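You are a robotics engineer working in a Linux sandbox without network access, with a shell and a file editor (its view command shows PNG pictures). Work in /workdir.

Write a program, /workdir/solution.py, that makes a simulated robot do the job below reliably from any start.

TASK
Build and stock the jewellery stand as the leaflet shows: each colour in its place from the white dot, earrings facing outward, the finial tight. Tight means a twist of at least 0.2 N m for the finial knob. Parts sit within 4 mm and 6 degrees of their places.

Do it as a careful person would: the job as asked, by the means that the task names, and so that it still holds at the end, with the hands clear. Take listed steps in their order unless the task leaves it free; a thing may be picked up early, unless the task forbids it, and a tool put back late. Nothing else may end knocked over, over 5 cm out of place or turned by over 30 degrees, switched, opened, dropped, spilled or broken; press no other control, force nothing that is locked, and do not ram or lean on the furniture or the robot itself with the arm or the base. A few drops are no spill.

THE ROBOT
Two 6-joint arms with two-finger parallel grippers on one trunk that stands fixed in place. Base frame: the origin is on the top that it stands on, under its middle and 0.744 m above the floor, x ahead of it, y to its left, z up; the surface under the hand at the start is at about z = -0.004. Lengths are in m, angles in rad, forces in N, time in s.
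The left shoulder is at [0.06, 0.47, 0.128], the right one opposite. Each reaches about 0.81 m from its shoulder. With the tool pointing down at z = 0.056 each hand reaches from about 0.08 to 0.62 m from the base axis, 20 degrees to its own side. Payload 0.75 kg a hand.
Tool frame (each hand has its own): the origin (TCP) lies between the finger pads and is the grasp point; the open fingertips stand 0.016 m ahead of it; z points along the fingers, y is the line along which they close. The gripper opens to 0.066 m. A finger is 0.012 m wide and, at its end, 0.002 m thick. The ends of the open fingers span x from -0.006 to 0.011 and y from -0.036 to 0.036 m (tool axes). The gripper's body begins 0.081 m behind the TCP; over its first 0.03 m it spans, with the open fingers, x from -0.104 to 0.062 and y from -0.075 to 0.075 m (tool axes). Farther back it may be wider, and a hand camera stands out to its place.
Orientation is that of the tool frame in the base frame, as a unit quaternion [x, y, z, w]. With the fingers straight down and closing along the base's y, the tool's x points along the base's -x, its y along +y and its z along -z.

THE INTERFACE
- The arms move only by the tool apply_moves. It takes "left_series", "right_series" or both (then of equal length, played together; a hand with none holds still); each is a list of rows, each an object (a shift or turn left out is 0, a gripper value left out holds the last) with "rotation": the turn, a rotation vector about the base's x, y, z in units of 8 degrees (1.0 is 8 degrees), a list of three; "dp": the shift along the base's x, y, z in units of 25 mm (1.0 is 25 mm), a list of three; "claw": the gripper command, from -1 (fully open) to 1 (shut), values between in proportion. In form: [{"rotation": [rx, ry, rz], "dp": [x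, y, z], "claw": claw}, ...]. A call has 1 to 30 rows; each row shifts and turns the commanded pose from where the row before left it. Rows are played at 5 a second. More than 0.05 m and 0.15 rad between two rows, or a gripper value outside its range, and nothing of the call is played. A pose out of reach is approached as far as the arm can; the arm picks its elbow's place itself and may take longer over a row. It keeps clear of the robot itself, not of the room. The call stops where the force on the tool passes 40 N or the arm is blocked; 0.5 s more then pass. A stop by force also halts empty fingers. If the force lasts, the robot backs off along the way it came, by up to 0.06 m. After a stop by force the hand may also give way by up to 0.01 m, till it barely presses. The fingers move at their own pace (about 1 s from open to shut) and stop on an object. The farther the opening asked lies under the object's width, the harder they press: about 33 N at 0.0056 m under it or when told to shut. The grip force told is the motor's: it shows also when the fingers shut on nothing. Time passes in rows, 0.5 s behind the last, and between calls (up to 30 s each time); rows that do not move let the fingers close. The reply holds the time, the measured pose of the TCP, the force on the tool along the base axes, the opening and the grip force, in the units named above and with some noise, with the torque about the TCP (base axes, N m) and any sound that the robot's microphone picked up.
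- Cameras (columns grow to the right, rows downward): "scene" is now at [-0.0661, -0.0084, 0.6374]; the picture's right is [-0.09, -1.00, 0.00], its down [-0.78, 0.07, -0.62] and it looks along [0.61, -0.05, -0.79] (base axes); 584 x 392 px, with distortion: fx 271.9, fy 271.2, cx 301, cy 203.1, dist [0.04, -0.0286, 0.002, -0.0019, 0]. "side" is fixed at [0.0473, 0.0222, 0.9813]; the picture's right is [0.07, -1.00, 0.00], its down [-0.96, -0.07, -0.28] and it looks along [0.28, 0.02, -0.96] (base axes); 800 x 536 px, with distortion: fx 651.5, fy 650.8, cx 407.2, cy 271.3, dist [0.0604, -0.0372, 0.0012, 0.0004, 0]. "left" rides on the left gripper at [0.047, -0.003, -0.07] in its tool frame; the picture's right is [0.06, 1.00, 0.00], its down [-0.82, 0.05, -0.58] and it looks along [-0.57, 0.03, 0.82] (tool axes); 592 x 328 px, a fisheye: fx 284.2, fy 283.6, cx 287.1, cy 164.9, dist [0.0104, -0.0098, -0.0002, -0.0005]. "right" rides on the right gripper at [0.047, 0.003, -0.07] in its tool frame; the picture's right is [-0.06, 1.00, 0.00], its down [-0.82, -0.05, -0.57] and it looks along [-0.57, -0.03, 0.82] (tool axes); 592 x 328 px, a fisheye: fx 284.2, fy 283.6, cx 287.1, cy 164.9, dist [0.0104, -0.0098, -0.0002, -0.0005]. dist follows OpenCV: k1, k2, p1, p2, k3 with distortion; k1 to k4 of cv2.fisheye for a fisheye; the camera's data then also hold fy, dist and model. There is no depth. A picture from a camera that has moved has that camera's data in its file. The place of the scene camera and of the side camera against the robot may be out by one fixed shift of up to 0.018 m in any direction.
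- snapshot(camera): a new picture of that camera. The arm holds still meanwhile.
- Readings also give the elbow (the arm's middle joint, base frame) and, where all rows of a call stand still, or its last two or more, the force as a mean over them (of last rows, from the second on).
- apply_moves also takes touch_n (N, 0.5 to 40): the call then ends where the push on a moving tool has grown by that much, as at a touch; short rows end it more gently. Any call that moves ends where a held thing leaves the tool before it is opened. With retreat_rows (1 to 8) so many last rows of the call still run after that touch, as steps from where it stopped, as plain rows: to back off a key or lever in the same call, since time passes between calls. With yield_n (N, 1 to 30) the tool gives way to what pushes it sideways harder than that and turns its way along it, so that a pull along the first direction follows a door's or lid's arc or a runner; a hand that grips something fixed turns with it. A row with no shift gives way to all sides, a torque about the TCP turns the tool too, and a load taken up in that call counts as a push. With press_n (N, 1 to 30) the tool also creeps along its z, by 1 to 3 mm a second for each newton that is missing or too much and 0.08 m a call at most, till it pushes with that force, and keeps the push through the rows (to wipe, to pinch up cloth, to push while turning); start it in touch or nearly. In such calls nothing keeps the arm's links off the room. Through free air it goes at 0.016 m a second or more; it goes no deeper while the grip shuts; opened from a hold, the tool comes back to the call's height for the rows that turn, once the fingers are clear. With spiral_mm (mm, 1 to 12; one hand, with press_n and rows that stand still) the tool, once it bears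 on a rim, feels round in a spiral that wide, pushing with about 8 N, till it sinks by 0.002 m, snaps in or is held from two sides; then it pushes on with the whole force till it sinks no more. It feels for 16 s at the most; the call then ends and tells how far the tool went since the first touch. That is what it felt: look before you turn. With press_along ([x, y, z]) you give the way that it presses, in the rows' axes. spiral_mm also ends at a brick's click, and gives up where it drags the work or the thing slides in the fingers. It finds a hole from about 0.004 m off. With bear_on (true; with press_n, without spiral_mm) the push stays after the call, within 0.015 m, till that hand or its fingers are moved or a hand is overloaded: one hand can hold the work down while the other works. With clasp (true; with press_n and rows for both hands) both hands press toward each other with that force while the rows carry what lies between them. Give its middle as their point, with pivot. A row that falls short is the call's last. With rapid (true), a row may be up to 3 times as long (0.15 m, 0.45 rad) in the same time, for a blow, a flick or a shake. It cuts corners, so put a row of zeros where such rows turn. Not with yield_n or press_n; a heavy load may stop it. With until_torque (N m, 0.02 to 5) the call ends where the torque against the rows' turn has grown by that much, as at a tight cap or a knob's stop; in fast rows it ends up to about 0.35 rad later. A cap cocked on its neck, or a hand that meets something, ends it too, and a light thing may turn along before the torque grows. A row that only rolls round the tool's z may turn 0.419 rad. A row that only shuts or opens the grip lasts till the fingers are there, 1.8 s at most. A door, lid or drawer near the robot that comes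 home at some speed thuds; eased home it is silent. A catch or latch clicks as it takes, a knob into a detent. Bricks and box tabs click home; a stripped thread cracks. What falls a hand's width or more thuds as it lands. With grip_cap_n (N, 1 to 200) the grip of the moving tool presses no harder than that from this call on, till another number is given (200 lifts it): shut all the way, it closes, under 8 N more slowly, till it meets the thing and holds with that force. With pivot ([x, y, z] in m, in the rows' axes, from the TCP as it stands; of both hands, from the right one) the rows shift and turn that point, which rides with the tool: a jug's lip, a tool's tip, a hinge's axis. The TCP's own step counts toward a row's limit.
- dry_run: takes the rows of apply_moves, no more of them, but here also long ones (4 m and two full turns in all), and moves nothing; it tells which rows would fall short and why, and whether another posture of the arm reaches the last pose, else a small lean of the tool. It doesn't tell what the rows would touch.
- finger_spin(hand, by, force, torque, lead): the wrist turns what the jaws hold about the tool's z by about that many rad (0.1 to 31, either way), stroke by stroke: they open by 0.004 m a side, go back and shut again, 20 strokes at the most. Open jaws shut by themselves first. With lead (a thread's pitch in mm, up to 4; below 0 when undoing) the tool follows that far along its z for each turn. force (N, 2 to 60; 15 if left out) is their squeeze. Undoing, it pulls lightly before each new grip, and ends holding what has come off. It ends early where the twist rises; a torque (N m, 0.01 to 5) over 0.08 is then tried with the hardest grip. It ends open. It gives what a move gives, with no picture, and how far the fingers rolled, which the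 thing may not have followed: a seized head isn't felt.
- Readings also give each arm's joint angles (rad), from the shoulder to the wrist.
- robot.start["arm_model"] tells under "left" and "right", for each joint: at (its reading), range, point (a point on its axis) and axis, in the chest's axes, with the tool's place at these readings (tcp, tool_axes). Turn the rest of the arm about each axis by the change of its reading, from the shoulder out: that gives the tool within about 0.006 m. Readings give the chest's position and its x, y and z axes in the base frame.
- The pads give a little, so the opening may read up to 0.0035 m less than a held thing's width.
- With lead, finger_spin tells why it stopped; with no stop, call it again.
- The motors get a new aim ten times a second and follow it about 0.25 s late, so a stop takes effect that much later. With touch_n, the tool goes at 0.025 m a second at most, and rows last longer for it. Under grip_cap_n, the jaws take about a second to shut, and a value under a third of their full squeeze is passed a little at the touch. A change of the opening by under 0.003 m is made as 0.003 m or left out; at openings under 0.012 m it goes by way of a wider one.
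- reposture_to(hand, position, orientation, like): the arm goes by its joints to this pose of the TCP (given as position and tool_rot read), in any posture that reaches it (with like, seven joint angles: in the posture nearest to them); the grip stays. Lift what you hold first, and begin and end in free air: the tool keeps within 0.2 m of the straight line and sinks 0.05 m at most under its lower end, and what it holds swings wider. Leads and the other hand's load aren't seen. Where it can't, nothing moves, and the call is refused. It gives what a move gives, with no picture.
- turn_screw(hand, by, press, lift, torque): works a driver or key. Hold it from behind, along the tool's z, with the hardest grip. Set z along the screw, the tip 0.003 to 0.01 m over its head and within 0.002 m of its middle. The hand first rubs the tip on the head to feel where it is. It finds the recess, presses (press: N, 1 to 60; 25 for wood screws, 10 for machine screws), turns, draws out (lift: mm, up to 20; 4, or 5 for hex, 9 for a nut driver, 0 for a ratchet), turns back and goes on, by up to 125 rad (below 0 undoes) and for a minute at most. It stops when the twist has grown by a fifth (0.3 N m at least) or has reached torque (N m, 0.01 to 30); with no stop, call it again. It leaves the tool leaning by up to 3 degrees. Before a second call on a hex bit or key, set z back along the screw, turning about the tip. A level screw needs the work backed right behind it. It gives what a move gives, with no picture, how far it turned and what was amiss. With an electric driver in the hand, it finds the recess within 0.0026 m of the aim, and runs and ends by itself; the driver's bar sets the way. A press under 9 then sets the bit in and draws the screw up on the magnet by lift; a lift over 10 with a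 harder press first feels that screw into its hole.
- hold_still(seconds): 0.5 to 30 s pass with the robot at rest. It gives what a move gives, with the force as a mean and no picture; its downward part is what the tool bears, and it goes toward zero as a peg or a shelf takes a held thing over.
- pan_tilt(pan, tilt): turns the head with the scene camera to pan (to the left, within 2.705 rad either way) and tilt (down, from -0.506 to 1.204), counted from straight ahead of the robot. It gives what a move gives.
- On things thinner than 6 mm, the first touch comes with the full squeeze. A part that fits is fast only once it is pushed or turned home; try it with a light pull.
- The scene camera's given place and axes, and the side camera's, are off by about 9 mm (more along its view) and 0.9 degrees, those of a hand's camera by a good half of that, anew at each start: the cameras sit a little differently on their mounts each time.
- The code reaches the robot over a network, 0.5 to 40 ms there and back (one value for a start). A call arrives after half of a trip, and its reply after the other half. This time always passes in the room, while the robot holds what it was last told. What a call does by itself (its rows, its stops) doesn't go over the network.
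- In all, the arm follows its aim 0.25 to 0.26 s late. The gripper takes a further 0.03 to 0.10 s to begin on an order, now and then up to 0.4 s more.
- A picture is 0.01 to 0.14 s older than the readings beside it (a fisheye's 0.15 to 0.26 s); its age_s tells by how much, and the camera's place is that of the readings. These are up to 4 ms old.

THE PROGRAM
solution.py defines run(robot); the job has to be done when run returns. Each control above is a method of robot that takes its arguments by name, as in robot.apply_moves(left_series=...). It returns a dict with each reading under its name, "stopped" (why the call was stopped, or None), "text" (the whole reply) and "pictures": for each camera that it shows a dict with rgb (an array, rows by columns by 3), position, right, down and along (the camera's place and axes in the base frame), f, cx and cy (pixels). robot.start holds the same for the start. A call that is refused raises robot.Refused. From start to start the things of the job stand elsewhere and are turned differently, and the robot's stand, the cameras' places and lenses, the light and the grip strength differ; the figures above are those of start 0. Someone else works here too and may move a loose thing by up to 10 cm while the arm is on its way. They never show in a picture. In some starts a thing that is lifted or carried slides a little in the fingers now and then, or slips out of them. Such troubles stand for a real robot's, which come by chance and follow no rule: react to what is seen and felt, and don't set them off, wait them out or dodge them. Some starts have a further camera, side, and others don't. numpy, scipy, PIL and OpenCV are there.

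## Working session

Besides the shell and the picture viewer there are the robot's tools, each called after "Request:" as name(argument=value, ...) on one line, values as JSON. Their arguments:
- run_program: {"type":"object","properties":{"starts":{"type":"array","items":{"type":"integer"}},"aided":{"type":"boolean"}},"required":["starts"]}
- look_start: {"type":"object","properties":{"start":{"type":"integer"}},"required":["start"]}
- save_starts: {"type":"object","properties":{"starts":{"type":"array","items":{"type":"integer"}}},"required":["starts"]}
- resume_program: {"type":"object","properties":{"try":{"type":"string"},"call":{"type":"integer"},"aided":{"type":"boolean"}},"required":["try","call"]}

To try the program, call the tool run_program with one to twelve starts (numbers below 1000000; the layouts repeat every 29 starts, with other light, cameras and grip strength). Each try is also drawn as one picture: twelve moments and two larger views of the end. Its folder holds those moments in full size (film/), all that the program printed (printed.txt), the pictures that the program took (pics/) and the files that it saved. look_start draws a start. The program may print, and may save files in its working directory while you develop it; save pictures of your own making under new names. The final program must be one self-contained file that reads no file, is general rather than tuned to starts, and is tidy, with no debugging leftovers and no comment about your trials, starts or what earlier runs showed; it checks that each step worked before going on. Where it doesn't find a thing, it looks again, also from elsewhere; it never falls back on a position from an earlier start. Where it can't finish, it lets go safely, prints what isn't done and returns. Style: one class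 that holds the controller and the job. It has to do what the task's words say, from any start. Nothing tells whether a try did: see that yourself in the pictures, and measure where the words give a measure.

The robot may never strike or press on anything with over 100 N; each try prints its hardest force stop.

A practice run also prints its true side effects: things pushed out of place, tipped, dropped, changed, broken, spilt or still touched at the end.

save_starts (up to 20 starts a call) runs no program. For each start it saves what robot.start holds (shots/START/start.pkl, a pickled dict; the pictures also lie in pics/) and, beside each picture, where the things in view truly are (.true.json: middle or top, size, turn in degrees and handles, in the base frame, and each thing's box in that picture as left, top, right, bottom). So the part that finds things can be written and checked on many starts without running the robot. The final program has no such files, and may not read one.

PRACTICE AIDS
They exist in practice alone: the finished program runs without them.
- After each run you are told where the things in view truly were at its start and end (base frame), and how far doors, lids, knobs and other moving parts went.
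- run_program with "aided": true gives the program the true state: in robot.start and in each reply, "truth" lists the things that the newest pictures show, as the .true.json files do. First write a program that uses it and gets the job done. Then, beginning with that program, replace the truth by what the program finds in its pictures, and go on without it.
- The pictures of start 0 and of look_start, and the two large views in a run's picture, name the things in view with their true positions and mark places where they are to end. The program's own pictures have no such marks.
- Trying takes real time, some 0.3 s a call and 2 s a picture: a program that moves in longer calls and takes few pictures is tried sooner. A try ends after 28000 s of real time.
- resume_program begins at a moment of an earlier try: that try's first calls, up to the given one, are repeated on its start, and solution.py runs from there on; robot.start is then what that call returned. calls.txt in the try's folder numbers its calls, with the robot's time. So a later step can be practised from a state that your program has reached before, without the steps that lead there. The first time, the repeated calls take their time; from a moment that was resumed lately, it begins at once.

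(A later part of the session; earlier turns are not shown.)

```bash
cd /workdir/dev/src; cat 0*.py 1_geom.py 2_shapes.py
```

```text
"""Builds and stocks the jewellery stand.

The parts are found and measured by fitting the edges of their shapes to camera pictures.
One Kalman filter holds their poses together with the errors of the arms and cameras.
Each part is looked at before it is taken, in the fingers, and again once it is let go.
"""
from contextlib import contextmanager, suppress
from itertools import islice
from types import SimpleNamespace as Record

import cv2
import numpy as np
from scipy.optimize import linear_sum_assignment
from scipy.spatial.transform import Rotation

MM, DEG = 1e-3, np.pi / 180
UP = np.array([0.0, 0.0, 1.0])


# Poses are 4 x 4 matrices; these helpers take single ones or stacks of them.

def norm(v):
    return np.sqrt(np.einsum("...i,...i", v, v))


def unit(v):
    return v / (norm(v)[..., None] + 1e-12)


def frame(p=(0, 0, 0), R=np.eye(3)):
    p = np.asarray(p, float)
    M = np.zeros(np.broadcast_shapes(p.shape[:-1], R.shape[:-2]) + (4, 4))
    M[..., :3, :3], M[..., :3, 3], M[..., 3, 3] = R, p, 1
    return M


def turn(axis, angle):
    i, j = (axis + 1) % 3, (axis + 2) % 3
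    M = np.zeros(np.shape(angle) + (4, 4)) + np.eye(4)
    M[..., i, i] = M[..., j, j] = np.cos(angle)
    M[..., j, i], M[..., i, j] = np.sin(angle), -np.sin(angle)
    return M


def motion(x):
    """The pose for a shift and a rotation vector, given as six numbers."""
    x = np.array(x, float)
    R = Rotation.from_rotvec(x[..., 3:].reshape(-1, 3)).as_matrix()
    return frame(x[..., :3], R.reshape(x.shape[:-1] + (3, 3)))


def twist(M):
    """The shift and rotation vector of a pose."""
    w = Rotation.from_matrix(M[..., :3, :3].reshape(-1, 3, 3)).as_rotvec()
    return np.concatenate([M[..., :3, 3], w.reshape(M.shape[:-2] + (3,))], -1)


def inverse(M):
    R = np.swapaxes(M[..., :3, :3], -1, -2)
    return frame(-(R @ M[..., :3, 3:])[..., 0], R)


def carry(M, points):
    """Points (n x 3) moved by a pose, or by each pose of a stack."""
    return points @ np.swapaxes(M[..., :3, :3], -1, -2) + M[..., None, :3, 3]


def heading(v):
    return np.arctan2(v[..., 1], v[..., 0])


def lean(M):
    return np.arccos(np.clip(M[..., 2, 2], -1, 1))


# The arm: waist, shoulder, elbow, forearm roll, wrist pitch and wrist roll.

JOINTS = [0, 1, 3, 4, 5, 6]
UPPER_ARM, CRANK, FOREARM, HAND = 0.30594, 0.1974, 0.3, 0.1998
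LOWER = np.array([-1.9, -1.3, 0.5, -2.7, 0.2, -2.95])
UPPER = np.array([1.9, 1.17, 2.95, 2.7, 2.12, 2.95])
WEIGHTS = (0, 0, 8, 8.3, 0, 3.2)
GIVE = np.array([0, 3.4, 1.7, 12, 8, 0]) * 1e-3
FRICTION_LAG = np.array([2.5, 15.5, 7.5, 2, 3.5, 3]) * 1e-3
WIDEST = 0.066
PAD = np.array([4, 0, 10.5]) * MM
HEAD = np.array([-0.1, 0, 0.6])
PARKED = np.array([-0.1, -0.55, 1.7, 0, 1.8, 0])

# Balls (x, y, z, radius in mm) that cover a shut finger and the rest of the hand.
FINGER_BALLS = np.array([[1, 1.2, 13.5, 2], [7.5, 1.2, 13.5, 2], [-1, 3, 6, 3], [8, 3, 6, 3], [-3, 5.5, -3, 5],
                         [8, 6, -3, 5], [-6, 9, -15, 7], [9, 9, -15, 7], [-10, 13, -30, 10], [9, 13, -30, 10],
                         [-16, 16, -50, 14], [13, 16, -50, 14], [-18, 16, -70, 15], [10, 16, -70, 15]]) * MM
HAND_BALLS = np.array([[0, -55, -103, 27], [0, -20, -103, 27], [0, 20, -103, 27], [0, 55, -103, 27],
                       [50, 0, -79, 14], [40, 0, -100, 15], [-80, 0, -103, 30], [-45, 0, -125, 22],
                       [0, 0, -140, 40], [0, 0, -195, 55]]) * MM


def links(shoulder, q):
    """The frames of the six links for joint angles q; the last one is the tool's."""
    q = np.moveaxis(np.asarray(q, float), -1, 0)
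    waist = shoulder @ turn(2, q[0])
    upper = waist @ turn(1, q[1] + CRANK)
    fore = upper @ frame(UP * UPPER_ARM) @ turn(1, q[2] - CRANK)
    wrist = fore @ frame(UP * FOREARM) @ turn(2, q[3])
    hand = wrist @ turn(1, q[4])
    return [waist, upper, fore, wrist, hand, hand @ frame(UP * HAND) @ turn(2, q[5])]


def joints(M):
    """Joint angles for tool poses in the shoulder's axes, elbow up. A pose out of reach gives angles out of range."""
    wrist = M[..., :3, 3] - HAND * M[..., :3, 2]
    d, waist = norm(wrist), heading(wrist)
    slope = np.arccos(wrist[..., 2] / d)
    spare = UPPER_ARM ** 2 - FOREARM ** 2
    upper = slope - np.arccos(np.clip((d * d + spare) / (2 * UPPER_ARM * d), -1, 1)) - CRANK
    fore = slope + np.arccos(np.clip((d * d - spare) / (2 * FOREARM * d), -1, 1))
    R = turn(1, -fore) @ turn(2, -waist) @ M
    roll = np.arctan2(R[..., 2, 1], -R[..., 2, 0])
    return np.stack([waist, upper, fore - upper, heading(R[..., :3, 2]), lean(R), roll], -1)


def slack(q):
    """How far the joints are from the nearest limit."""
    return np.minimum(q - LOWER, UPPER - q).min(-1)


def droop(q):
    """How far the joints give way under the arm's weight."""
    frames = links(np.eye(4), q[..., None, :] + np.eye(7, 6, -1) * 1e-4)
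    energy = sum(weight * M[..., 2, 3] for weight, M in zip(WEIGHTS, frames))
    return GIVE * (energy[..., :1] - energy[..., 1:]) / 1e-4


def approaches(tilts):
    """Tool orientations: fingers down, turned in steps of 15 degrees, and tilted about the closing line."""
    return turn(2, np.arange(24) * 15 * DEG)[:, None] @ turn(1, np.pi + tilts * DEG)
# Shapes, in mm at nominal size, standing on z = 0. A solid is a box (1, half x, half y, z0, z1) or a
# frustum (0, r0, r1, z0, z1). An edge sample is (point, tangent, polarity, length); polarity 1 marks
# the rim of a darker patch and -1 that of a lighter one.

def line(a, b, step, polarity=0):
    a, b = np.array(a, float), np.array(b, float)
    n = int(np.ceil(norm(b - a) / step))
    t = (np.arange(n)[:, None] + 0.75) / (n + 0.5)
    return np.c_[a + (b - a) * t, np.tile(np.r_[unit(b - a), polarity, norm(b - a) / n], (n, 1))]


def circle(r, z, step, polarity=0):
    n = max(10, int(2 * np.pi * r / step))
    a, one = (np.arange(n) + 0.5) * 2 * np.pi / n, np.ones(n)
    return np.c_[r * np.cos(a), r * np.sin(a), z * one, -np.sin(a), np.cos(a), 0 * one,
                 polarity * one, 2 * np.pi * r / n * one]


def oblong(x, y, z, step, polarity=0):
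    corners = [(-x, -y, z), (x, -y, z), (x, y, z), (-x, y, z)]
    return np.vstack([line(corners[k - 1], corners[k], step, polarity) for k in range(4)])


def around(edges, radius, angles):
    """Copies of edges, set out at a radius in several directions."""
    places = turn(2, np.array(angles) * DEG) @ frame((radius, 0, 0))
    return np.vstack([np.c_[carry(M, edges[:, :3]), edges[:, 3:6] @ M[:3, :3].T, edges[:, 6:]] for M in places])


def shape(step, folds, turned=(), boxes=(), marks=(), crease=0.3):
    """A shape that looks the same in so many turns about its z; 24 stands for a round one."""
    solids, edges, flanks = [(1, *box) for box in boxes], list(marks), [np.zeros((0, 8))]
    for x, y, z0, z1 in boxes:
        edges += [oblong(x, y, z, step) for z in (z0, z1)]
        edges += [line((a, b, z0), (a, b, z1), step) for a in (-x, x) for b in (-y, y)]
    for profile in turned:
        slopes = np.r_[0, heading(np.diff(profile, axis=0)), np.pi]
        edges += [circle(r, z, step) for (r, z), bend in zip(profile, np.diff(slopes)) if bend > 0.5]
        for (r0, z0), (r1, z1) in zip(profile, profile[1:]):
            if z1 > z0:
                solids.append((0, r0, r1, z0, z1))
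                flanks.append(line((r0, 0, z0), (r1, 0, z1), step))
    solids, metres = np.array(solids) * [1, MM, MM, MM, MM], [MM, MM, MM, 1, 1, 1, 1, MM]
    reach = np.where(solids[:, 0], norm(solids[:, 1:3]), solids[:, 1:3].max(1))
    return Record(solids=solids, edges=np.vstack(edges) * metres, flanks=np.vstack(flanks) * metres,
                  folds=folds, crease=crease, height=solids[:, 4].max(), radius=reach.max())


RACK_GRID = [(x, y) for x in (-72.4, 0, 72.4) for y in (-24, 24)]
SHAPES = {
    "base": shape(6, 6, [[(98.6, 1.8), (98.8, 25.5)]],
                  marks=[around(oblong(2, 20.9, 24.5, 4, 1), 71.9, range(0, 360, 60)), oblong(9.35, 9.35, 24.5, 3.3, 1)]),
    "post": shape(3, 4, [[(16, 18), (16, 21.5), (11, 30.5), (11, 91), (16, 99.5), (16, 103)], [(3, 191), (3, 200)]],
                  [(9, 9, 0, 18), (6.1, 6.1, 103, 191)]),
    "tier": shape(4, 4, [[(58.5, 1.8), (58.5, 12.1), (13, 12.1), (13, 62)]],
                  marks=[oblong(6.3, 6.3, 62, 2.7, 1), around(circle(4.2, 12.1, 3, 1), 43.9, range(45, 360, 90))]),
    "cone": shape(2, 24, [[(3.8, 0), (3.8, 10), (12.45, 10), (12.45, 16), (7.6, 16), (7.6, 25), (5.6, 46.5), (3.1, 50)]]),
    "ring": shape(2, 24, [[(11.65, 0), (11.65, 10)]], marks=[circle(8.9, 10, 2)], crease=1.5),
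    "sign": shape(3, 2, boxes=[(46, 11, 0, 26)], marks=[oblong(6.3, 6.3, 26, 2.3, 1)]),
    "card": shape(2, 1, boxes=[(20, 1.5, 0, 60)],
                  marks=[line((x, -1.5, z), (x, 1.5, z), 2) for x in (-20, 20) for z in (0, 60)] * 2),
    "finial": shape(2, 24, [[(9.8, 0), (9.8, 9.6), (8.5, 12), (13.4, 14.7), (13.4, 23.6), (4, 31.2)]]),
    "rack": shape(5, 2, boxes=[(105, 42.3, 0, 19)],
                  marks=[line((x - 20, y, 65), (x + 20, y, 65), 5) for x, y in RACK_GRID]),
    "block": shape(5, 2, boxes=[(82, 50, 0, 23.6)]),
    "trunk": shape(50, 24, [[(62, 0), (62, 20), (50, 20), (50, 70)]]),
    "neck": shape(50, 24, [[(28, 0), (28, 380)]]),
    "pedestal": shape(50, 4, [[(70, 0), (70, 160)]], [(105, 105, 0, 50)]),
}
RING_RIM, RING_HOLE = (circle(r, 10, 3)[:, :3] * MM for r in (10.2, 8.9))
DOT = around(circle(3, 26.5, 2), 88.9, [270])[:, :3] * MM
RACK_SLOTS = frame(np.array([(x, y, 5) for x, y in RACK_GRID]) * MM)
CARD_HEAD = line((-14, 0, 53), (14, 0, 53), 3)[:, :3] * MM
EARRINGS = np.array([(x, -3, z) for x in (-10, -7, 7, 10) for z in (31, 34, 37)]) * MM


def leaflet(size):
    grid = [line((x, -1, 8), (x, -1, 256 * size), 15) for x in (-65 * size, 65 * size)]
    grid += [line((-192 * size, -1, z * size), (192 * size, -1, z * size), 15) for z in (89, 173, 256)]
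    board = shape(15, 1, boxes=[(199 * size, 1, 0, 290 * size)], marks=grid, crease=0.8)
    return board, turn(2, -90 * DEG) @ turn(0, -27 * DEG), 60 * DEG


def tipped(kind, axis, angle, period):
    M = turn(axis, angle * DEG) @ frame(-UP * SHAPES[kind].height / 2)
    return SHAPES[kind], frame(-UP * carry(M, SHAPES[kind].edges[:, :3])[:, 2].min()) @ M, period * DEG


# The ways in which each kind may rest on the table: its shape, its pose, and the range of turns to search.
RESTS = {kind: [(form, frame(), 2 * np.pi / form.folds)] for kind, form in SHAPES.items()}
RESTS["leaflet"] = [leaflet(1.055 ** k) for k in range(5)]
RESTS["block"] += [tipped("block", axis, 90, 180) for axis in (0, 1)]
RESTS["cone"] += [tipped("cone", 1, 102.5, 360)]


def outline(form, eye):
    """The edge samples of a shape, with the flanks of its round solids as seen from eye."""
    r, _, z, dr, _, dz, polarity, length = np.tile(form.flanks, (2, 1)).T
    graze = (r + dr / dz * (eye[2] - z)) / (norm(eye[:2]) + 1e-9)
    a = heading(eye) + np.repeat([-1, 1], len(form.flanks)) * np.arccos(np.clip(graze, -1, 1))
    c, s = np.cos(a), np.sin(a)
    return np.vstack([form.edges, np.c_[r * c, r * s, z, dr * c, dr * s, dz, polarity, length * (abs(graze) < 0.97)]])


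def corners(solid):
    is_box, a, b, z0, z1 = solid
    if is_box:
        return np.array([(x, y, z) for x in (-a, a) for y in (-b, b) for z in (z0, z1)])
    return np.vstack([circle(a, z0, a / 2), circle(b, z1, b / 2)])[:, :3]


def blocked(solids, p, d, skin=0.1 * MM):
    """Which of the segments from p to p + d pass through one of the solids."""
    is_box, a, b, z0, z1 = solids.T[..., None]
    d = np.where(abs(d) < 1e-9, 1e-9, d)

    def between(k, low, high, t0, t1):
        u, v = (low + skin - p[:, k]) / d[:, k], (high - skin - p[:, k]) / d[:, k]
        return np.maximum(t0, np.minimum(u, v)), np.minimum(t1, np.maximum(u, v))

    t0, t1 = between(2, z0, z1, 0, 1)
    enter, leave = between(1, -b, b, *between(0, -a, a, t0, t1))
    speed, taper = norm(d[:, :2]), (b - a) / (z1 - z0)
    nearest = -(p[:, :2] * d[:, :2]).sum(1) / speed ** 2
    miss, growth = norm(p[:, :2] + d[:, :2] * nearest[:, None]), taper * d[:, 2]
    t = np.clip(nearest + growth * miss / speed / np.sqrt(np.maximum(speed ** 2 - growth ** 2, 1e-18)), t0, t1)
    inside = np.hypot(miss, speed * (t - nearest)) < a + taper * (p[:, 2] - z0) + growth * t - skin
    return np.where(is_box, enter < leave, (t0 < t1) & inside).any(0)


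def distance(solids, points):
    """The distance of each point from the nearest of the solids."""
    x, y, z = np.moveaxis(points, -1, 0)
    r, best = np.hypot(x, y), np.inf
    for is_box, a, b, z0, z1 in solids:
        level = np.clip(z, z0, z1)
        if is_box:
            aside = np.hypot(np.maximum(abs(x) - a, 0), np.maximum(abs(y) - b, 0))
        else:
            aside = np.maximum(r - a - (b - a) * (level - z0) / (z1 - z0), 0)
        best = np.minimum(best, aside ** 2 + (z - level) ** 2)
    return np.sqrt(best)cat: '0*.py': No such file or directory
```

```bash
cd /workdir/dev/src; cat 3_vision.py 3z_job.py 4_est.py
```

```text
# Pictures. A view is a picture with its lens, its gradients and the mask of what it shows freely.

FINGER_EDGE = np.array([[-11.9, 2.85, -15], [-1.2, -0.1, 14.6], [9.2, -0.1, 14.6], [16.5, 19.3, -25]])
FINGER_HULL = np.vstack([FINGER_EDGE, [[-30, 6, -66], [-30, 26, -66], [25, 5, -43], [25, 26, -43], [26, 26, -68]]]) * MM


def project(view, X):
    """Pixels of points given in the camera's axes."""
    k = view.dist
    if view.fisheye:
        r = norm(X[..., :2]) + 1e-12
        t = np.arctan2(r, X[..., 2])
        s = np.minimum(t * t, 1.6)
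        flat = X[..., :2] * (t * (1 + s * (k[0] + s * (k[1] + s * (k[2] + s * k[3])))) / r)[..., None]
    else:
        a, b = np.moveaxis(np.clip(X[..., :2] / np.maximum(X[..., 2:], 1e-6), -5, 5), -1, 0)
        s = np.minimum(a * a + b * b, 2.2)
        gain = 1 + s * (k[0] + s * (k[1] + s * k[4])) + 2 * k[2] * b + 2 * k[3] * a
        flat = np.stack([a * gain + k[3] * s, b * gain + k[2] * s], -1)
    return flat * view.focal + view.centre


def sample(image, pixels):
    flat = np.asarray(pixels, np.float32).reshape(-1, 2)
    padded = np.vstack([flat, np.zeros((1024 - len(flat) % 1024, 2), np.float32)])
    values = cv2.remap(image, padded.reshape(-1, 1024, 2), None, cv2.INTER_LINEAR)
    return values.reshape((-1,) + image.shape[2:])[:len(flat)].reshape(pixels.shape[:-1] + image.shape[2:])


def camera_pose(picture):
    u, _, v = np.linalg.svd(np.stack([picture["right"], picture["down"], picture["along"]], 1))
    return frame(picture["position"], u @ v)


def make_view(picture):
    colour = cv2.GaussianBlur(np.asarray(picture["rgb"], np.float32), (0, 0), 0.6)
    free = np.zeros(colour.shape[:2], np.uint8)
    free[2:-2, 2:-2] = 255
    view = Record(fisheye=picture.get("model") == "fisheye", dist=picture.get("dist", [0] * 5),
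                  focal=np.array([picture["f"], picture.get("fy", picture["f"])]),
                  centre=np.array([picture["cx"], picture["cy"]]), colour=colour, free=free,
                  du=cv2.Scharr(colour, -1, 1, 0) / 32, dv=cv2.Scharr(colour, -1, 0, 1) / 32)
    if view.fisheye:
        rows, columns = np.indices(free.shape)
        free[np.hypot(columns - view.centre[0], rows - view.centre[1]) > view.focal[0]] = 0
    return view


def silhouette(view, bodies):
    """The mask of convex bodies, each given by its corners in the camera's axes."""
    mask, t = np.zeros_like(view.free), np.linspace(0, 0.5, 4)[:, None, None, None]
    for body in bodies:
        points = body * t + body[:, None] * (1 - t)
        points = points[unit(points)[..., 2] > 0.3]
        if len(points):
            cv2.fillConvexPoly(mask, cv2.convexHull(project(view, points).round().astype(np.int32)), 1)
    return mask


def grown(mask, margin):
    return cv2.dilate(mask, np.ones((2 * margin + 1,) * 2)) > 0


def tint(colours):
    """Two numbers for the hue and, with little weight, one for the brightness."""
    return np.log(np.add(colours, 8)) @ np.array([[1, 0, 0.07], [-1, 0.7, 0.07], [0, -0.7, 0.07]])


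def standing_out(view, mask):
    """How well, from 0 to 1, a patch differs in colour from what lies round it."""
    free = view.free > 0
    inner, outer = tint(view.colour[free & (mask > 0)]), tint(view.colour[free & grown(mask, 5) & ~grown(mask, 2)])
    if min(len(inner), len(outer)) < 9:
        return 0
    inner, outer = (norm(pixels - np.median(outer, 0)) for pixels in (inner, outer))
    limit = 0.45 * np.percentile(inner, 70)
    return np.mean(inner > limit) * np.mean(outer < limit) ** 2


def grain(view):
    """Edge directions as vectors of twice the angle, of about unit length where there is an edge."""
    uu, vv, uv = (np.einsum("ijk,ijk->ij", a, b) for a, b in ((view.du,) * 2, (view.dv,) * 2, (view.du, view.dv)))
    return np.dstack([uu - vv, 2 * uv]) * ((view.free > 0) / (uu + vv + 30))[..., None]


def trace(view, M, edges):
    """Pixels, normals and pixel lengths of edge samples for poses M in the camera's axes."""
    pixels = project(view, carry(M, edges[:, :3]))
    run = (project(view, carry(M, edges[:, :3] + 1e-5 * edges[:, 3:6])) - pixels) / 1e-5
    return pixels, unit(run)[..., ::-1] * [-1, 1], norm(run) * edges[:, 7]


def visible(form, M, screens=()):
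    """The edges to be seen of a shape at M. Screens are (solids, pose) that may stand in the way.

    Creases have a weight of their own against marks and the outline."""
    eye = inverse(M)[:3, 3]
    edges = outline(form, eye)
    p = edges[:, :3] + abs(edges[:, 6:7]) * UP * 1.2 * MM
    edges[blocked(form.solids, p, unit(p - eye) * 5 * MM) & (edges[:, 6] == 0), 7] *= form.crease
    edges[blocked(form.solids, p, eye - p), 7] = 0
    for solids, pose in screens:
        A = inverse(pose) @ M
        edges[blocked(solids, carry(A, p), (eye - p) @ A[:3, :3].T), 7] = 0
    return edges[edges[:, 7] > 0]


def nearest_edges(view, pixels, normals, polarity, reach):
    """For each sample, the offset along its normal of the likeliest edge, and that edge's strength."""
    offsets = np.arange(-reach - 1, reach + 1.01, 0.5)
    probes = pixels[:, None] + normals[:, None] * offsets[:, None]
    slope = sample(view.du, probes) * normals[:, None, :1] + sample(view.dv, probes) * normals[:, None, 1:]
    size = norm(slope) * (slope.sum(2) * polarity[:, None] >= 0)
    inner = size[:, 2:-2]
    merit = np.sqrt(inner) * (inner >= size[:, 1:-3]) * (inner > size[:, 3:-1])
    merit *= np.exp(-0.5 * (offsets[2:-2] / reach) ** 2)
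    row, k = np.arange(len(size)), merit.argmax(1) + 2
    a, b, c = size[row, k - 2], size[row, k], size[row, k + 2]
    offset = offsets[k] + np.clip(0.5 * (a - c) / np.minimum(a - 2 * b + c, -1e-6), -0.5, 0.5)
    found = (merit.max(1) > 0) & (sample(view.free, probes[row, k]) == 255)
    return offset, found * b * b / (b * b + 25)


def agreement(directions, pixels, normals, length):
    """How well edge samples, in each of several placings, lie along a picture's edges."""
    wanted = np.c_[normals[:, 0] ** 2 - normals[:, 1] ** 2, 2 * normals.prod(1)] * length[:, None]
    return np.tensordot(sample(directions, pixels), wanted) / length.sum()


def rough_fit(view, edges, M, root, rng):
    """Searches the likely poses M @ motion(root @ u) for the one whose edges lie best; gives u."""
    edges = edges[::1 + len(edges) // 110]
    pixels, normals, length = trace(view, M, edges)
    flow = (project(view, carry(M @ motion(root.T * 1e-3), edges[:, :3])) - pixels) / 1e-3
    across = (flow * normals).sum(2)
    power, axes = np.linalg.eigh(across * length @ across.T / length.sum())
    spread = np.sqrt(np.maximum(power, 1e-9))
    best = np.zeros((1, 6))
    for width, blur in ((np.inf, 2.5), (4, 1.5), (1.5, 0.8)):
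        if spread.max() > blur:
            sigma = np.minimum(1.3, width / spread) * (spread > 0.5 * blur)
            count = int(np.clip(np.prod(1 + 3 * sigma * spread / blur), 600, 7000))
            tries = np.resize(best, (count, 6)) + rng.normal(size=(count, 6)) * sigma @ axes.T
            blurred = cv2.GaussianBlur(view.grain, (0, 0), blur)
            scores = agreement(blurred, pixels + np.tensordot(tries, flow, 1), normals, length)
            best = tries[np.argsort(0.003 * (tries ** 2).sum(1) - scores)[:int(2 * blur ** 2)]]
    return best[0]


def fit(view, form, M, spread, screens, rng):
    """Fits a shape, expected at M with covariance spread, to a view.

    Gives the twist from M, its information, and the share of the expected edges that are there."""
    def shown(pose):
        edges = visible(form, pose, screens)
        return edges[sample(view.free, project(view, carry(pose, edges[:, :3]))) == 255]

    edges, root = shown(M), np.linalg.cholesky(spread)
    if len(edges) < 10:
        return Record(share=0, length=0, surprise=0, twist=np.zeros(6))
    u = rough_fit(view, edges, M, root, rng)
    for k, reach in enumerate((3, 2, 2, 1.5, 1.5)):
        poses = M @ motion((u + np.eye(7, 6, -1) * 1e-3) @ root.T)
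        edges = shown(poses[0]) if k in (0, 2) else edges
        if len(edges) < 10:
            return Record(share=0, length=0, surprise=0, twist=np.zeros(6))
        pixels, normals, length = trace(view, poses[0], edges)
        offset, strength = nearest_edges(view, pixels, normals, edges[:, 6], reach)
        A = ((project(view, carry(poses[1:], edges[:, :3])) - pixels) * normals).sum(2) / 1e-3
        trust, step = strength * length * 4 / np.sqrt(length.sum() + 50), np.zeros(6)
        for width in (1, 0.6, 0.45):
            weight = trust / (1 + ((offset - step @ A) / (width * reach)) ** 2) ** 2
            information = A * weight @ A.T
            step = np.linalg.solve(information + np.eye(6), A @ (weight * offset) - u)
        u = u + step
    there = strength * np.exp(-(offset - step @ A) ** 2)
    whiten = np.linalg.inv(root)
    return Record(twist=root @ u, information=whiten.T @ information @ whiten, surprise=norm(u),
                  share=there @ length / length.sum(), length=length.sum())


def table_grid(step):
    """Points over the part of the table that the arms can reach."""
    return np.mgrid[step / 2 - 0.05:0.7 + step / 2:step, step / 2 - 0.58:0.55 + step / 2:step, 0:1].reshape(3, -1).T


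def spin(view, form, M):
    """The turn about its z that lays a round shape's holes best on dark patches."""
    marks, turns = form.edges[form.edges[:, 6] != 0], turn(2, np.linspace(-np.pi, np.pi, 60) / form.folds)
    pixels, normals, length = trace(view, M @ turns, marks)
    slope = sample(view.du, pixels).sum(2) * normals[..., 0] + sample(view.dv, pixels).sum(2) * normals[..., 1]
    return turns[(slope * length * (sample(view.free, pixels) > 0)).sum(1).argmax()]


def sweep(view, form, table, rest, period, far):
    """Searches a whole view for a shape that rests on the table, whose pose in the camera's axes is given.

    Yields the likeliest poses on the table, best first, each with its covariance."""
    eye = inverse(table)[:3, 3]
    reach = norm(carry(rest, form.edges[:, :3])[:, :2]).max()
    blur = np.clip(0.06 * reach * view.focal[0] / eye[2], 0.7, 4)
    step, tile = 1.8 * blur * eye[2] / view.focal[0], 0.3 * eye[2]
    yaws = np.linspace(-period / 2, period / 2, int(0.7 * period * reach / step) + 1, endpoint=False)
    offsets = np.mgrid[-tile / 2:tile / 2:step, -tile / 2:tile / 2:step, 0:1].reshape(3, -1).T
    blurred, spots = cv2.GaussianBlur(view.grain, (0, 0), blur), np.zeros((0, 5))
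    for centre in table_grid(tile):
        if norm(centre - eye) > far:
            continue
        shifts = offsets[sample(view.free, project(view, carry(table, centre + offsets))) > 0]
        scores = []
        for M in table @ frame(centre) @ turn(2, yaws) @ rest if len(shifts) else ():
            edges = visible(form, M)
            edges = edges[::1 + len(edges) // 60]
            pixels, normals, length = trace(view, M, edges)
            flow = (project(view, carry(M, edges[:, :3]) + 1e-4 * table[:3, :3].T[:, None]) - pixels) / 1e-4
            scores.append(agreement(blurred, pixels + np.tensordot(shifts, flow, 1), normals, length))
        if scores:
            spots = np.vstack([spots, np.c_[centre + shifts, yaws[np.argmax(scores, 0)], np.max(scores, 0)]])
    while len(spots):
        spot = spots[spots[:, 4].argmax()]
        spots = spots[norm(spots[:, :3] - spot[:3]) > 3 * step]
        pose = frame(spot[:3]) @ turn(2, spot[3]) @ rest
        shifts = np.vstack([0.7 * step * np.eye(2, 3), 0.045 * eye[2] * (eye - spot[:3])]) @ pose[:3, :3]
        spread = np.diag([0.5 * MM] * 3 + [0.7 * DEG] * 3) ** 2
        spread[:3, :3] += shifts.T @ shifts
        spread[3:, 3:] += np.outer(rest[2, :3], rest[2, :3]) * (1.5 * step / reach) ** 2
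        yield pose, spread
# The job, as the leaflet shows it. Angles count from the base's x, with the white dot at 270 degrees.

LARGE = {"leaflet": 1, "base": 1, "block": 1, "rack": 1, "tier": 1, "sign": 1, "post": 1}
SMALL = {"cone": 4, "ring": 4, "finial": 1}
NEAR = 0.33
CARD_COLOURS = {"green": (75, 130, 50), "blue": (45, 85, 150), "purple": (105, 50, 130),
                "yellow": (205, 165, 30), "orange": (210, 105, 25), "red": (175, 35, 35)}
RING_COLOURS = {"yellow": (215, 175, 65), "red": (180, 60, 45), "teal": (85, 120, 103), "white": (230, 215, 195)}

# Where each kind is held: the height and the width there (mm), and the steps (of 15 degrees) between the ways to close.
HOLDS = {"card": (56.5, 3, 12), "post": (170, 12.2, 6), "tier": (50, 26, 1), "cone": (25, 15.2, 1),
         "ring": (8.5, 23.3, 1), "sign": (16, 22, 12), "finial": (21, 26.8, 1)}
PECKS = np.array([(0, 0, 0)] + [0.55 * MM * np.sqrt(k) * turn(2, 2.4 * k)[:3, 0] for k in range(24)])
CLEAR = 0.013


def part(kind, colour, parent, angle, radius, height, depth):
    """A part: its kind and colour, what it sits on, its place there (degrees, mm), and how deep it goes in."""
    place = turn(2, angle * DEG) @ frame((radius * MM, 0, height * MM)) @ turn(2, 90 * DEG * (kind == "card"))
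    return Record(kind=kind, colour=colour, parent=parent, place=place, depth=depth * MM,
                  name=colour + " " + kind if colour else kind)


PEGS = (135, 45, 315, 225)
PARTS = [*(part("card", colour, "base", a, 71.9, 10.2, 15) for colour, a in zip(CARD_COLOURS, (60, 120, 180, 0, 300, 240))),
         part("post", None, "base", 0, 0, 6.5, 18),
         part("tier", None, "post", 0, 0, 103, 88),
         *(part("cone", None, "tier", a, 43.9, 1.3, 10) for a in PEGS),
         *(part("ring", colour, "tier", a, 43.9, 17.4, 34) for colour, a in zip(RING_COLOURS, PEGS)),
         part("sign", None, "post", 0, 0, 164.4, 26),
         part("finial", None, "post", 0, 0, 195.8, 4.2)]

# The finial: the way that its thread draws it down, and the twist (N m) that must last while it is turned on.
THREAD, TIGHT = 0.0048, 0.23

# How far (mm, degrees) a thing may have been nudged on the table, or have slid in the fingers.
NUDGE, SLIDE = (5, 5, 0, 0, 0, 6), (3, 0.2, 3, 1, 8, 1)
PLAY = {"card": (0.6, 0.5, 0.4, 2.5, 0.7, 1), "ring": (0.9, 0.9, 0.5, 1, 1, 0)}
class Unfinished(Exception):
    """A step could not be done."""


class StandBuilder:
    """The controller and the job."""

    def __init__(self, robot):
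        self.robot, self.reading = robot, robot.start
        self.rng = np.random.default_rng(0)
        self.state, self.covariance = np.zeros(0), np.zeros((0, 0))
        self.size = self.new_states([0.035])
        self.state[self.size] = 0.97
        self.table = Record(parent=None, index=self.new_states([0.008]))
        self.head = Record(parent=None, index=self.new_states([0.01] * 6 + [1 * DEG] * 3))
        self.arms = [self.new_arm(name) for name in ("left", "right")]
        self.things, self.active, self.to_do, self.task = [], None, list(PARTS), None
        self.cells = table_grid(0.01)
        self.suspicion = np.zeros(len(self.cells))
        self.new_thing("trunk", self.table, frame(), [0] * 6)
        self.new_thing("neck", self.table, turn(1, -11 * DEG), [0] * 6)
        for arm in self.arms:
            self.new_thing("pedestal", self.table, frame(arm.shoulder[:3, 3] * [1, 1, 0]), [0] * 6)

    # What is known: the filter and what the cameras tell it.

    def new_states(self, sigma):
        index = len(self.state) + np.arange(len(sigma))
        self.state = np.pad(self.state, (0, len(sigma)))
        self.covariance = np.pad(self.covariance, (0, len(sigma)))
        self.covariance[index, index] = np.square(sigma)
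        return index

    def new_arm(self, name):
        """An arm; its states are the joints' offsets, its own mount and its camera's mount."""
        model = self.reading["arm_model"][name]
        mirror = np.sign(model["axis"][0][2])
        sigma = np.r_[[1 * DEG] * 3, [2.2 * DEG] * 3, [4 * MM] * 3, [0.5 * DEG] * 3, [4 * MM] * 3, [0.5 * DEG] * 3]
        arm = Record(name=name, parent=None, index=self.new_states(sigma), held=None, unsure=1,
                     signs=np.array([mirror, 1, 1, mirror, 1, mirror]), q=None, mount=None,
                     shoulder=frame(np.add(model["point"][1], self.reading["chest position"])))
        self.read(arm)
        arm.command = arm.q - droop(arm.q)
        return arm

    def read(self, arm):
        """Takes over the newest readings; the tool's position refines the coarser joint angles."""
        q = np.array(self.reading[arm.name + "_joint angles"])[JOINTS] * arm.signs
        tips = links(arm.shoulder, q + np.eye(7, 6, -1) * 1e-4)[-1][:, :3, 3]
        J = (tips[1:] - tips[0]) / 1e-4
        q += J @ np.linalg.solve(J.T @ J + 0.01 * np.eye(3), self.reading[arm.name + "_position"] - tips[0])
        if arm.q is not None:
            self.covariance[arm.index[:6], arm.index[:6]] += 0.001 ** 2 * abs(q - arm.q)
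        arm.q, arm.opening = q, self.reading[arm.name + "_opening"]
        arm.force = np.array(self.reading.get(arm.name + "_mean force", self.reading[arm.name + "_wrist_force"]))

    @property
    def scale(self):
        return self.state[self.size[0]]

    def links(self, arm, q, state=None):
        """Where an arm's links truly are at the joint readings q."""
        x = (self.state if state is None else state)[..., arm.index]
        return links(arm.shoulder @ motion(x[..., 6:12]), q + x[..., :6])

    def joints(self, arm, pose):
        """The joint readings at which the tool truly has a pose."""
        x = self.state[arm.index]
        return joints(inverse(arm.shoulder @ motion(x[6:12])) @ pose) - x[:6]

    def pose(self, thing, state=None):
        """Where a thing, the table or an arm's tool truly is."""
        x = (self.state if state is None else state)[..., thing.index]
        if thing is self.table:
            return frame(x * UP)
        if thing.parent is None:
            return self.links(thing, thing.q, state)[-1]
        return self.pose(thing.parent, state) @ thing.pivot @ motion(x) @ thing.offset

    def eye(self, view, state=None):
        """Where the camera of a view truly was."""
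        x = (self.state if state is None else state)[..., view.owner.index]
        if view.owner is self.head:
            return frame(x[..., :3]) @ view.mount @ motion(x[..., 3:])
        return self.links(view.owner, view.q, state)[-1] @ view.mount @ motion(x[..., 12:18])

    def attach(self, thing, parent, pose, sigma, pivot=None):
        """From now on the thing rides on parent; it is at pose, give or take sigma (mm, degrees) about pivot."""
        pivot = frame(pose[:3, 3]) if pivot is None else pivot
        thing.parent, thing.pivot, thing.offset = parent, inverse(self.pose(parent)) @ pivot, inverse(pivot) @ pose
        self.state[thing.index] = self.covariance[thing.index] = self.covariance[:, thing.index] = 0
        self.doubt(thing, sigma)

    def doubt(self, thing, sigma):
        self.covariance[thing.index, thing.index] += (np.array(sigma) * np.repeat([MM, DEG], 3)) ** 2

    def new_thing(self, kind, parent, pose, sigma):
        thing = Record(kind=kind, form=RESTS[kind][0][0], index=self.new_states([0] * 6), colour=None,
                       evidence=0, seat=None, fitted=False)
        self.attach(thing, parent, pose, sigma)
        self.things.append(thing)
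        return thing

    def snap(self, arm=None):
        """A new view from an arm's camera, or else from the head's."""
        name = arm.name if arm else "scene"
        picture = self.robot.snapshot(camera=name)["pictures"][name]
        view = make_view(picture)
        view.owner, view.mount = arm or self.head, camera_pose(picture)
        if arm:
            view.q, view.mount = arm.q, inverse(links(arm.shoulder, arm.q)[-1]) @ view.mount
            if arm.mount is None and not self.measure_fingers(view):
                return view
            arm.mount = view.mount @ motion(self.state[arm.index[12:18]])
            finger = FINGER_HULL + [0, arm.opening / 2, 0]
            view.free[grown(silhouette(view, carry(inverse(arm.mount), [finger, finger * [1, -1, 1]])), 3)] = 0
        view.grain = grain(view)
        return view

    def measure_fingers(self, view):
        """The fingers in a hand camera's picture tell how the camera sits on its mount."""
        arm, edges = view.owner, []
        for side in (-1, 1):
            points = (FINGER_EDGE + [0, arm.opening / 2 / MM, 0]) * [1, side, 1]
            edges += [line(a, b, 1.5, -side) for a, b in zip(points, points[1:])]
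        form = shape(9, 1, boxes=[(1, 1, -200, -199)], marks=edges)
        fingers = Record(kind="fingers", form=form, index=self.new_states([0] * 6))
        self.attach(fingers, arm, self.pose(arm), [0.25] * 6)
        view.grain = grain(view)
        return self.measure(view, fingers, 0.55)

    def match(self, view, thing):
        """Fits a thing to a view, within what the filter holds possible."""
        index, link = [self.size, view.owner.index], thing
        while link:
            index, link = index + [link.index], link.parent
        index = np.unique(np.concatenate(index))
        states = np.tile(self.state, (len(index) + 1, 1))
        states[1 + np.arange(len(index)), index] += 1e-5
        M = inverse(self.eye(view, states)) @ self.pose(thing, states)
        if thing.kind != "fingers":
            M[:, :3, 3] /= states[:, self.size]
        J = twist(inverse(M[0]) @ M[1:]) / 1e-5
        cross = self.covariance[:, index] @ J
        spread = J.T @ cross[index] + np.diag(np.repeat([0.1 * MM, 0.1 * DEG], 3) ** 2)
        found = fit(view, thing.form, M[0], spread, self.screens(view, thing), self.rng)
        found.cross, found.spread, found.share = cross, spread, found.share * (found.surprise < 5)
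        return found

    def measure(self, view, thing, least=0.45, moved=None):
        """Lets the filter learn from a thing in a view, if enough of its edges are there. Tells whether they are.

        With moved, it also tries whether the thing, or what it stands on, has moved by about that much."""
        found = self.match(view, thing)
        if moved:
            before = self.covariance.copy()
            self.doubt(self.root(thing), moved)
            other = self.match(view, thing)
            if other.share > max(found.share, least) + 0.06:
                found = other
            else:
                self.covariance = before
        if found.share > least:
            self.state += found.cross @ np.linalg.solve(found.spread, found.twist)
            gain = np.linalg.solve(np.eye(6) + found.information @ found.spread, found.information)
            self.covariance -= found.cross @ (gain + gain.T) @ found.cross.T / 2
        return found.share > least

    def root(self, thing):
        """The thing that stands on the table, or is held, and carries this one."""
        return self.root(thing.parent) if thing.parent and thing.parent.parent else thing

    def as_seen(self, view, thing):
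        """A thing's pose in a camera's axes, as if it had its nominal size."""
        M = inverse(self.eye(view)) @ self.pose(thing)
        M[:3, 3] /= self.scale
        return M

    def sized(self, pose):
        return frame(pose[..., :3, 3] * self.scale, pose[..., :3, :3])

    def screens(self, view, thing):
        """The things that may hide this one: their solids and their poses as seen."""
        things = [thing] + [t for t in self.things if t is not thing]
        M = np.array([self.as_seen(view, t) for t in things])
        sizes = np.array([(t.form.radius, t.form.height / 2) for t in things])
        middles = M[:, :3, 3] + M[:, :3, 2] * sizes[:, 1:]
        widths = np.arcsin(np.minimum(norm(sizes) / norm(middles), 1))
        near = unit(middles) @ unit(middles[0]) > np.cos(widths + widths[0])
        return [(t.form.solids, A) for t, A, n in zip(things, M, near) if n and t is not thing]
```

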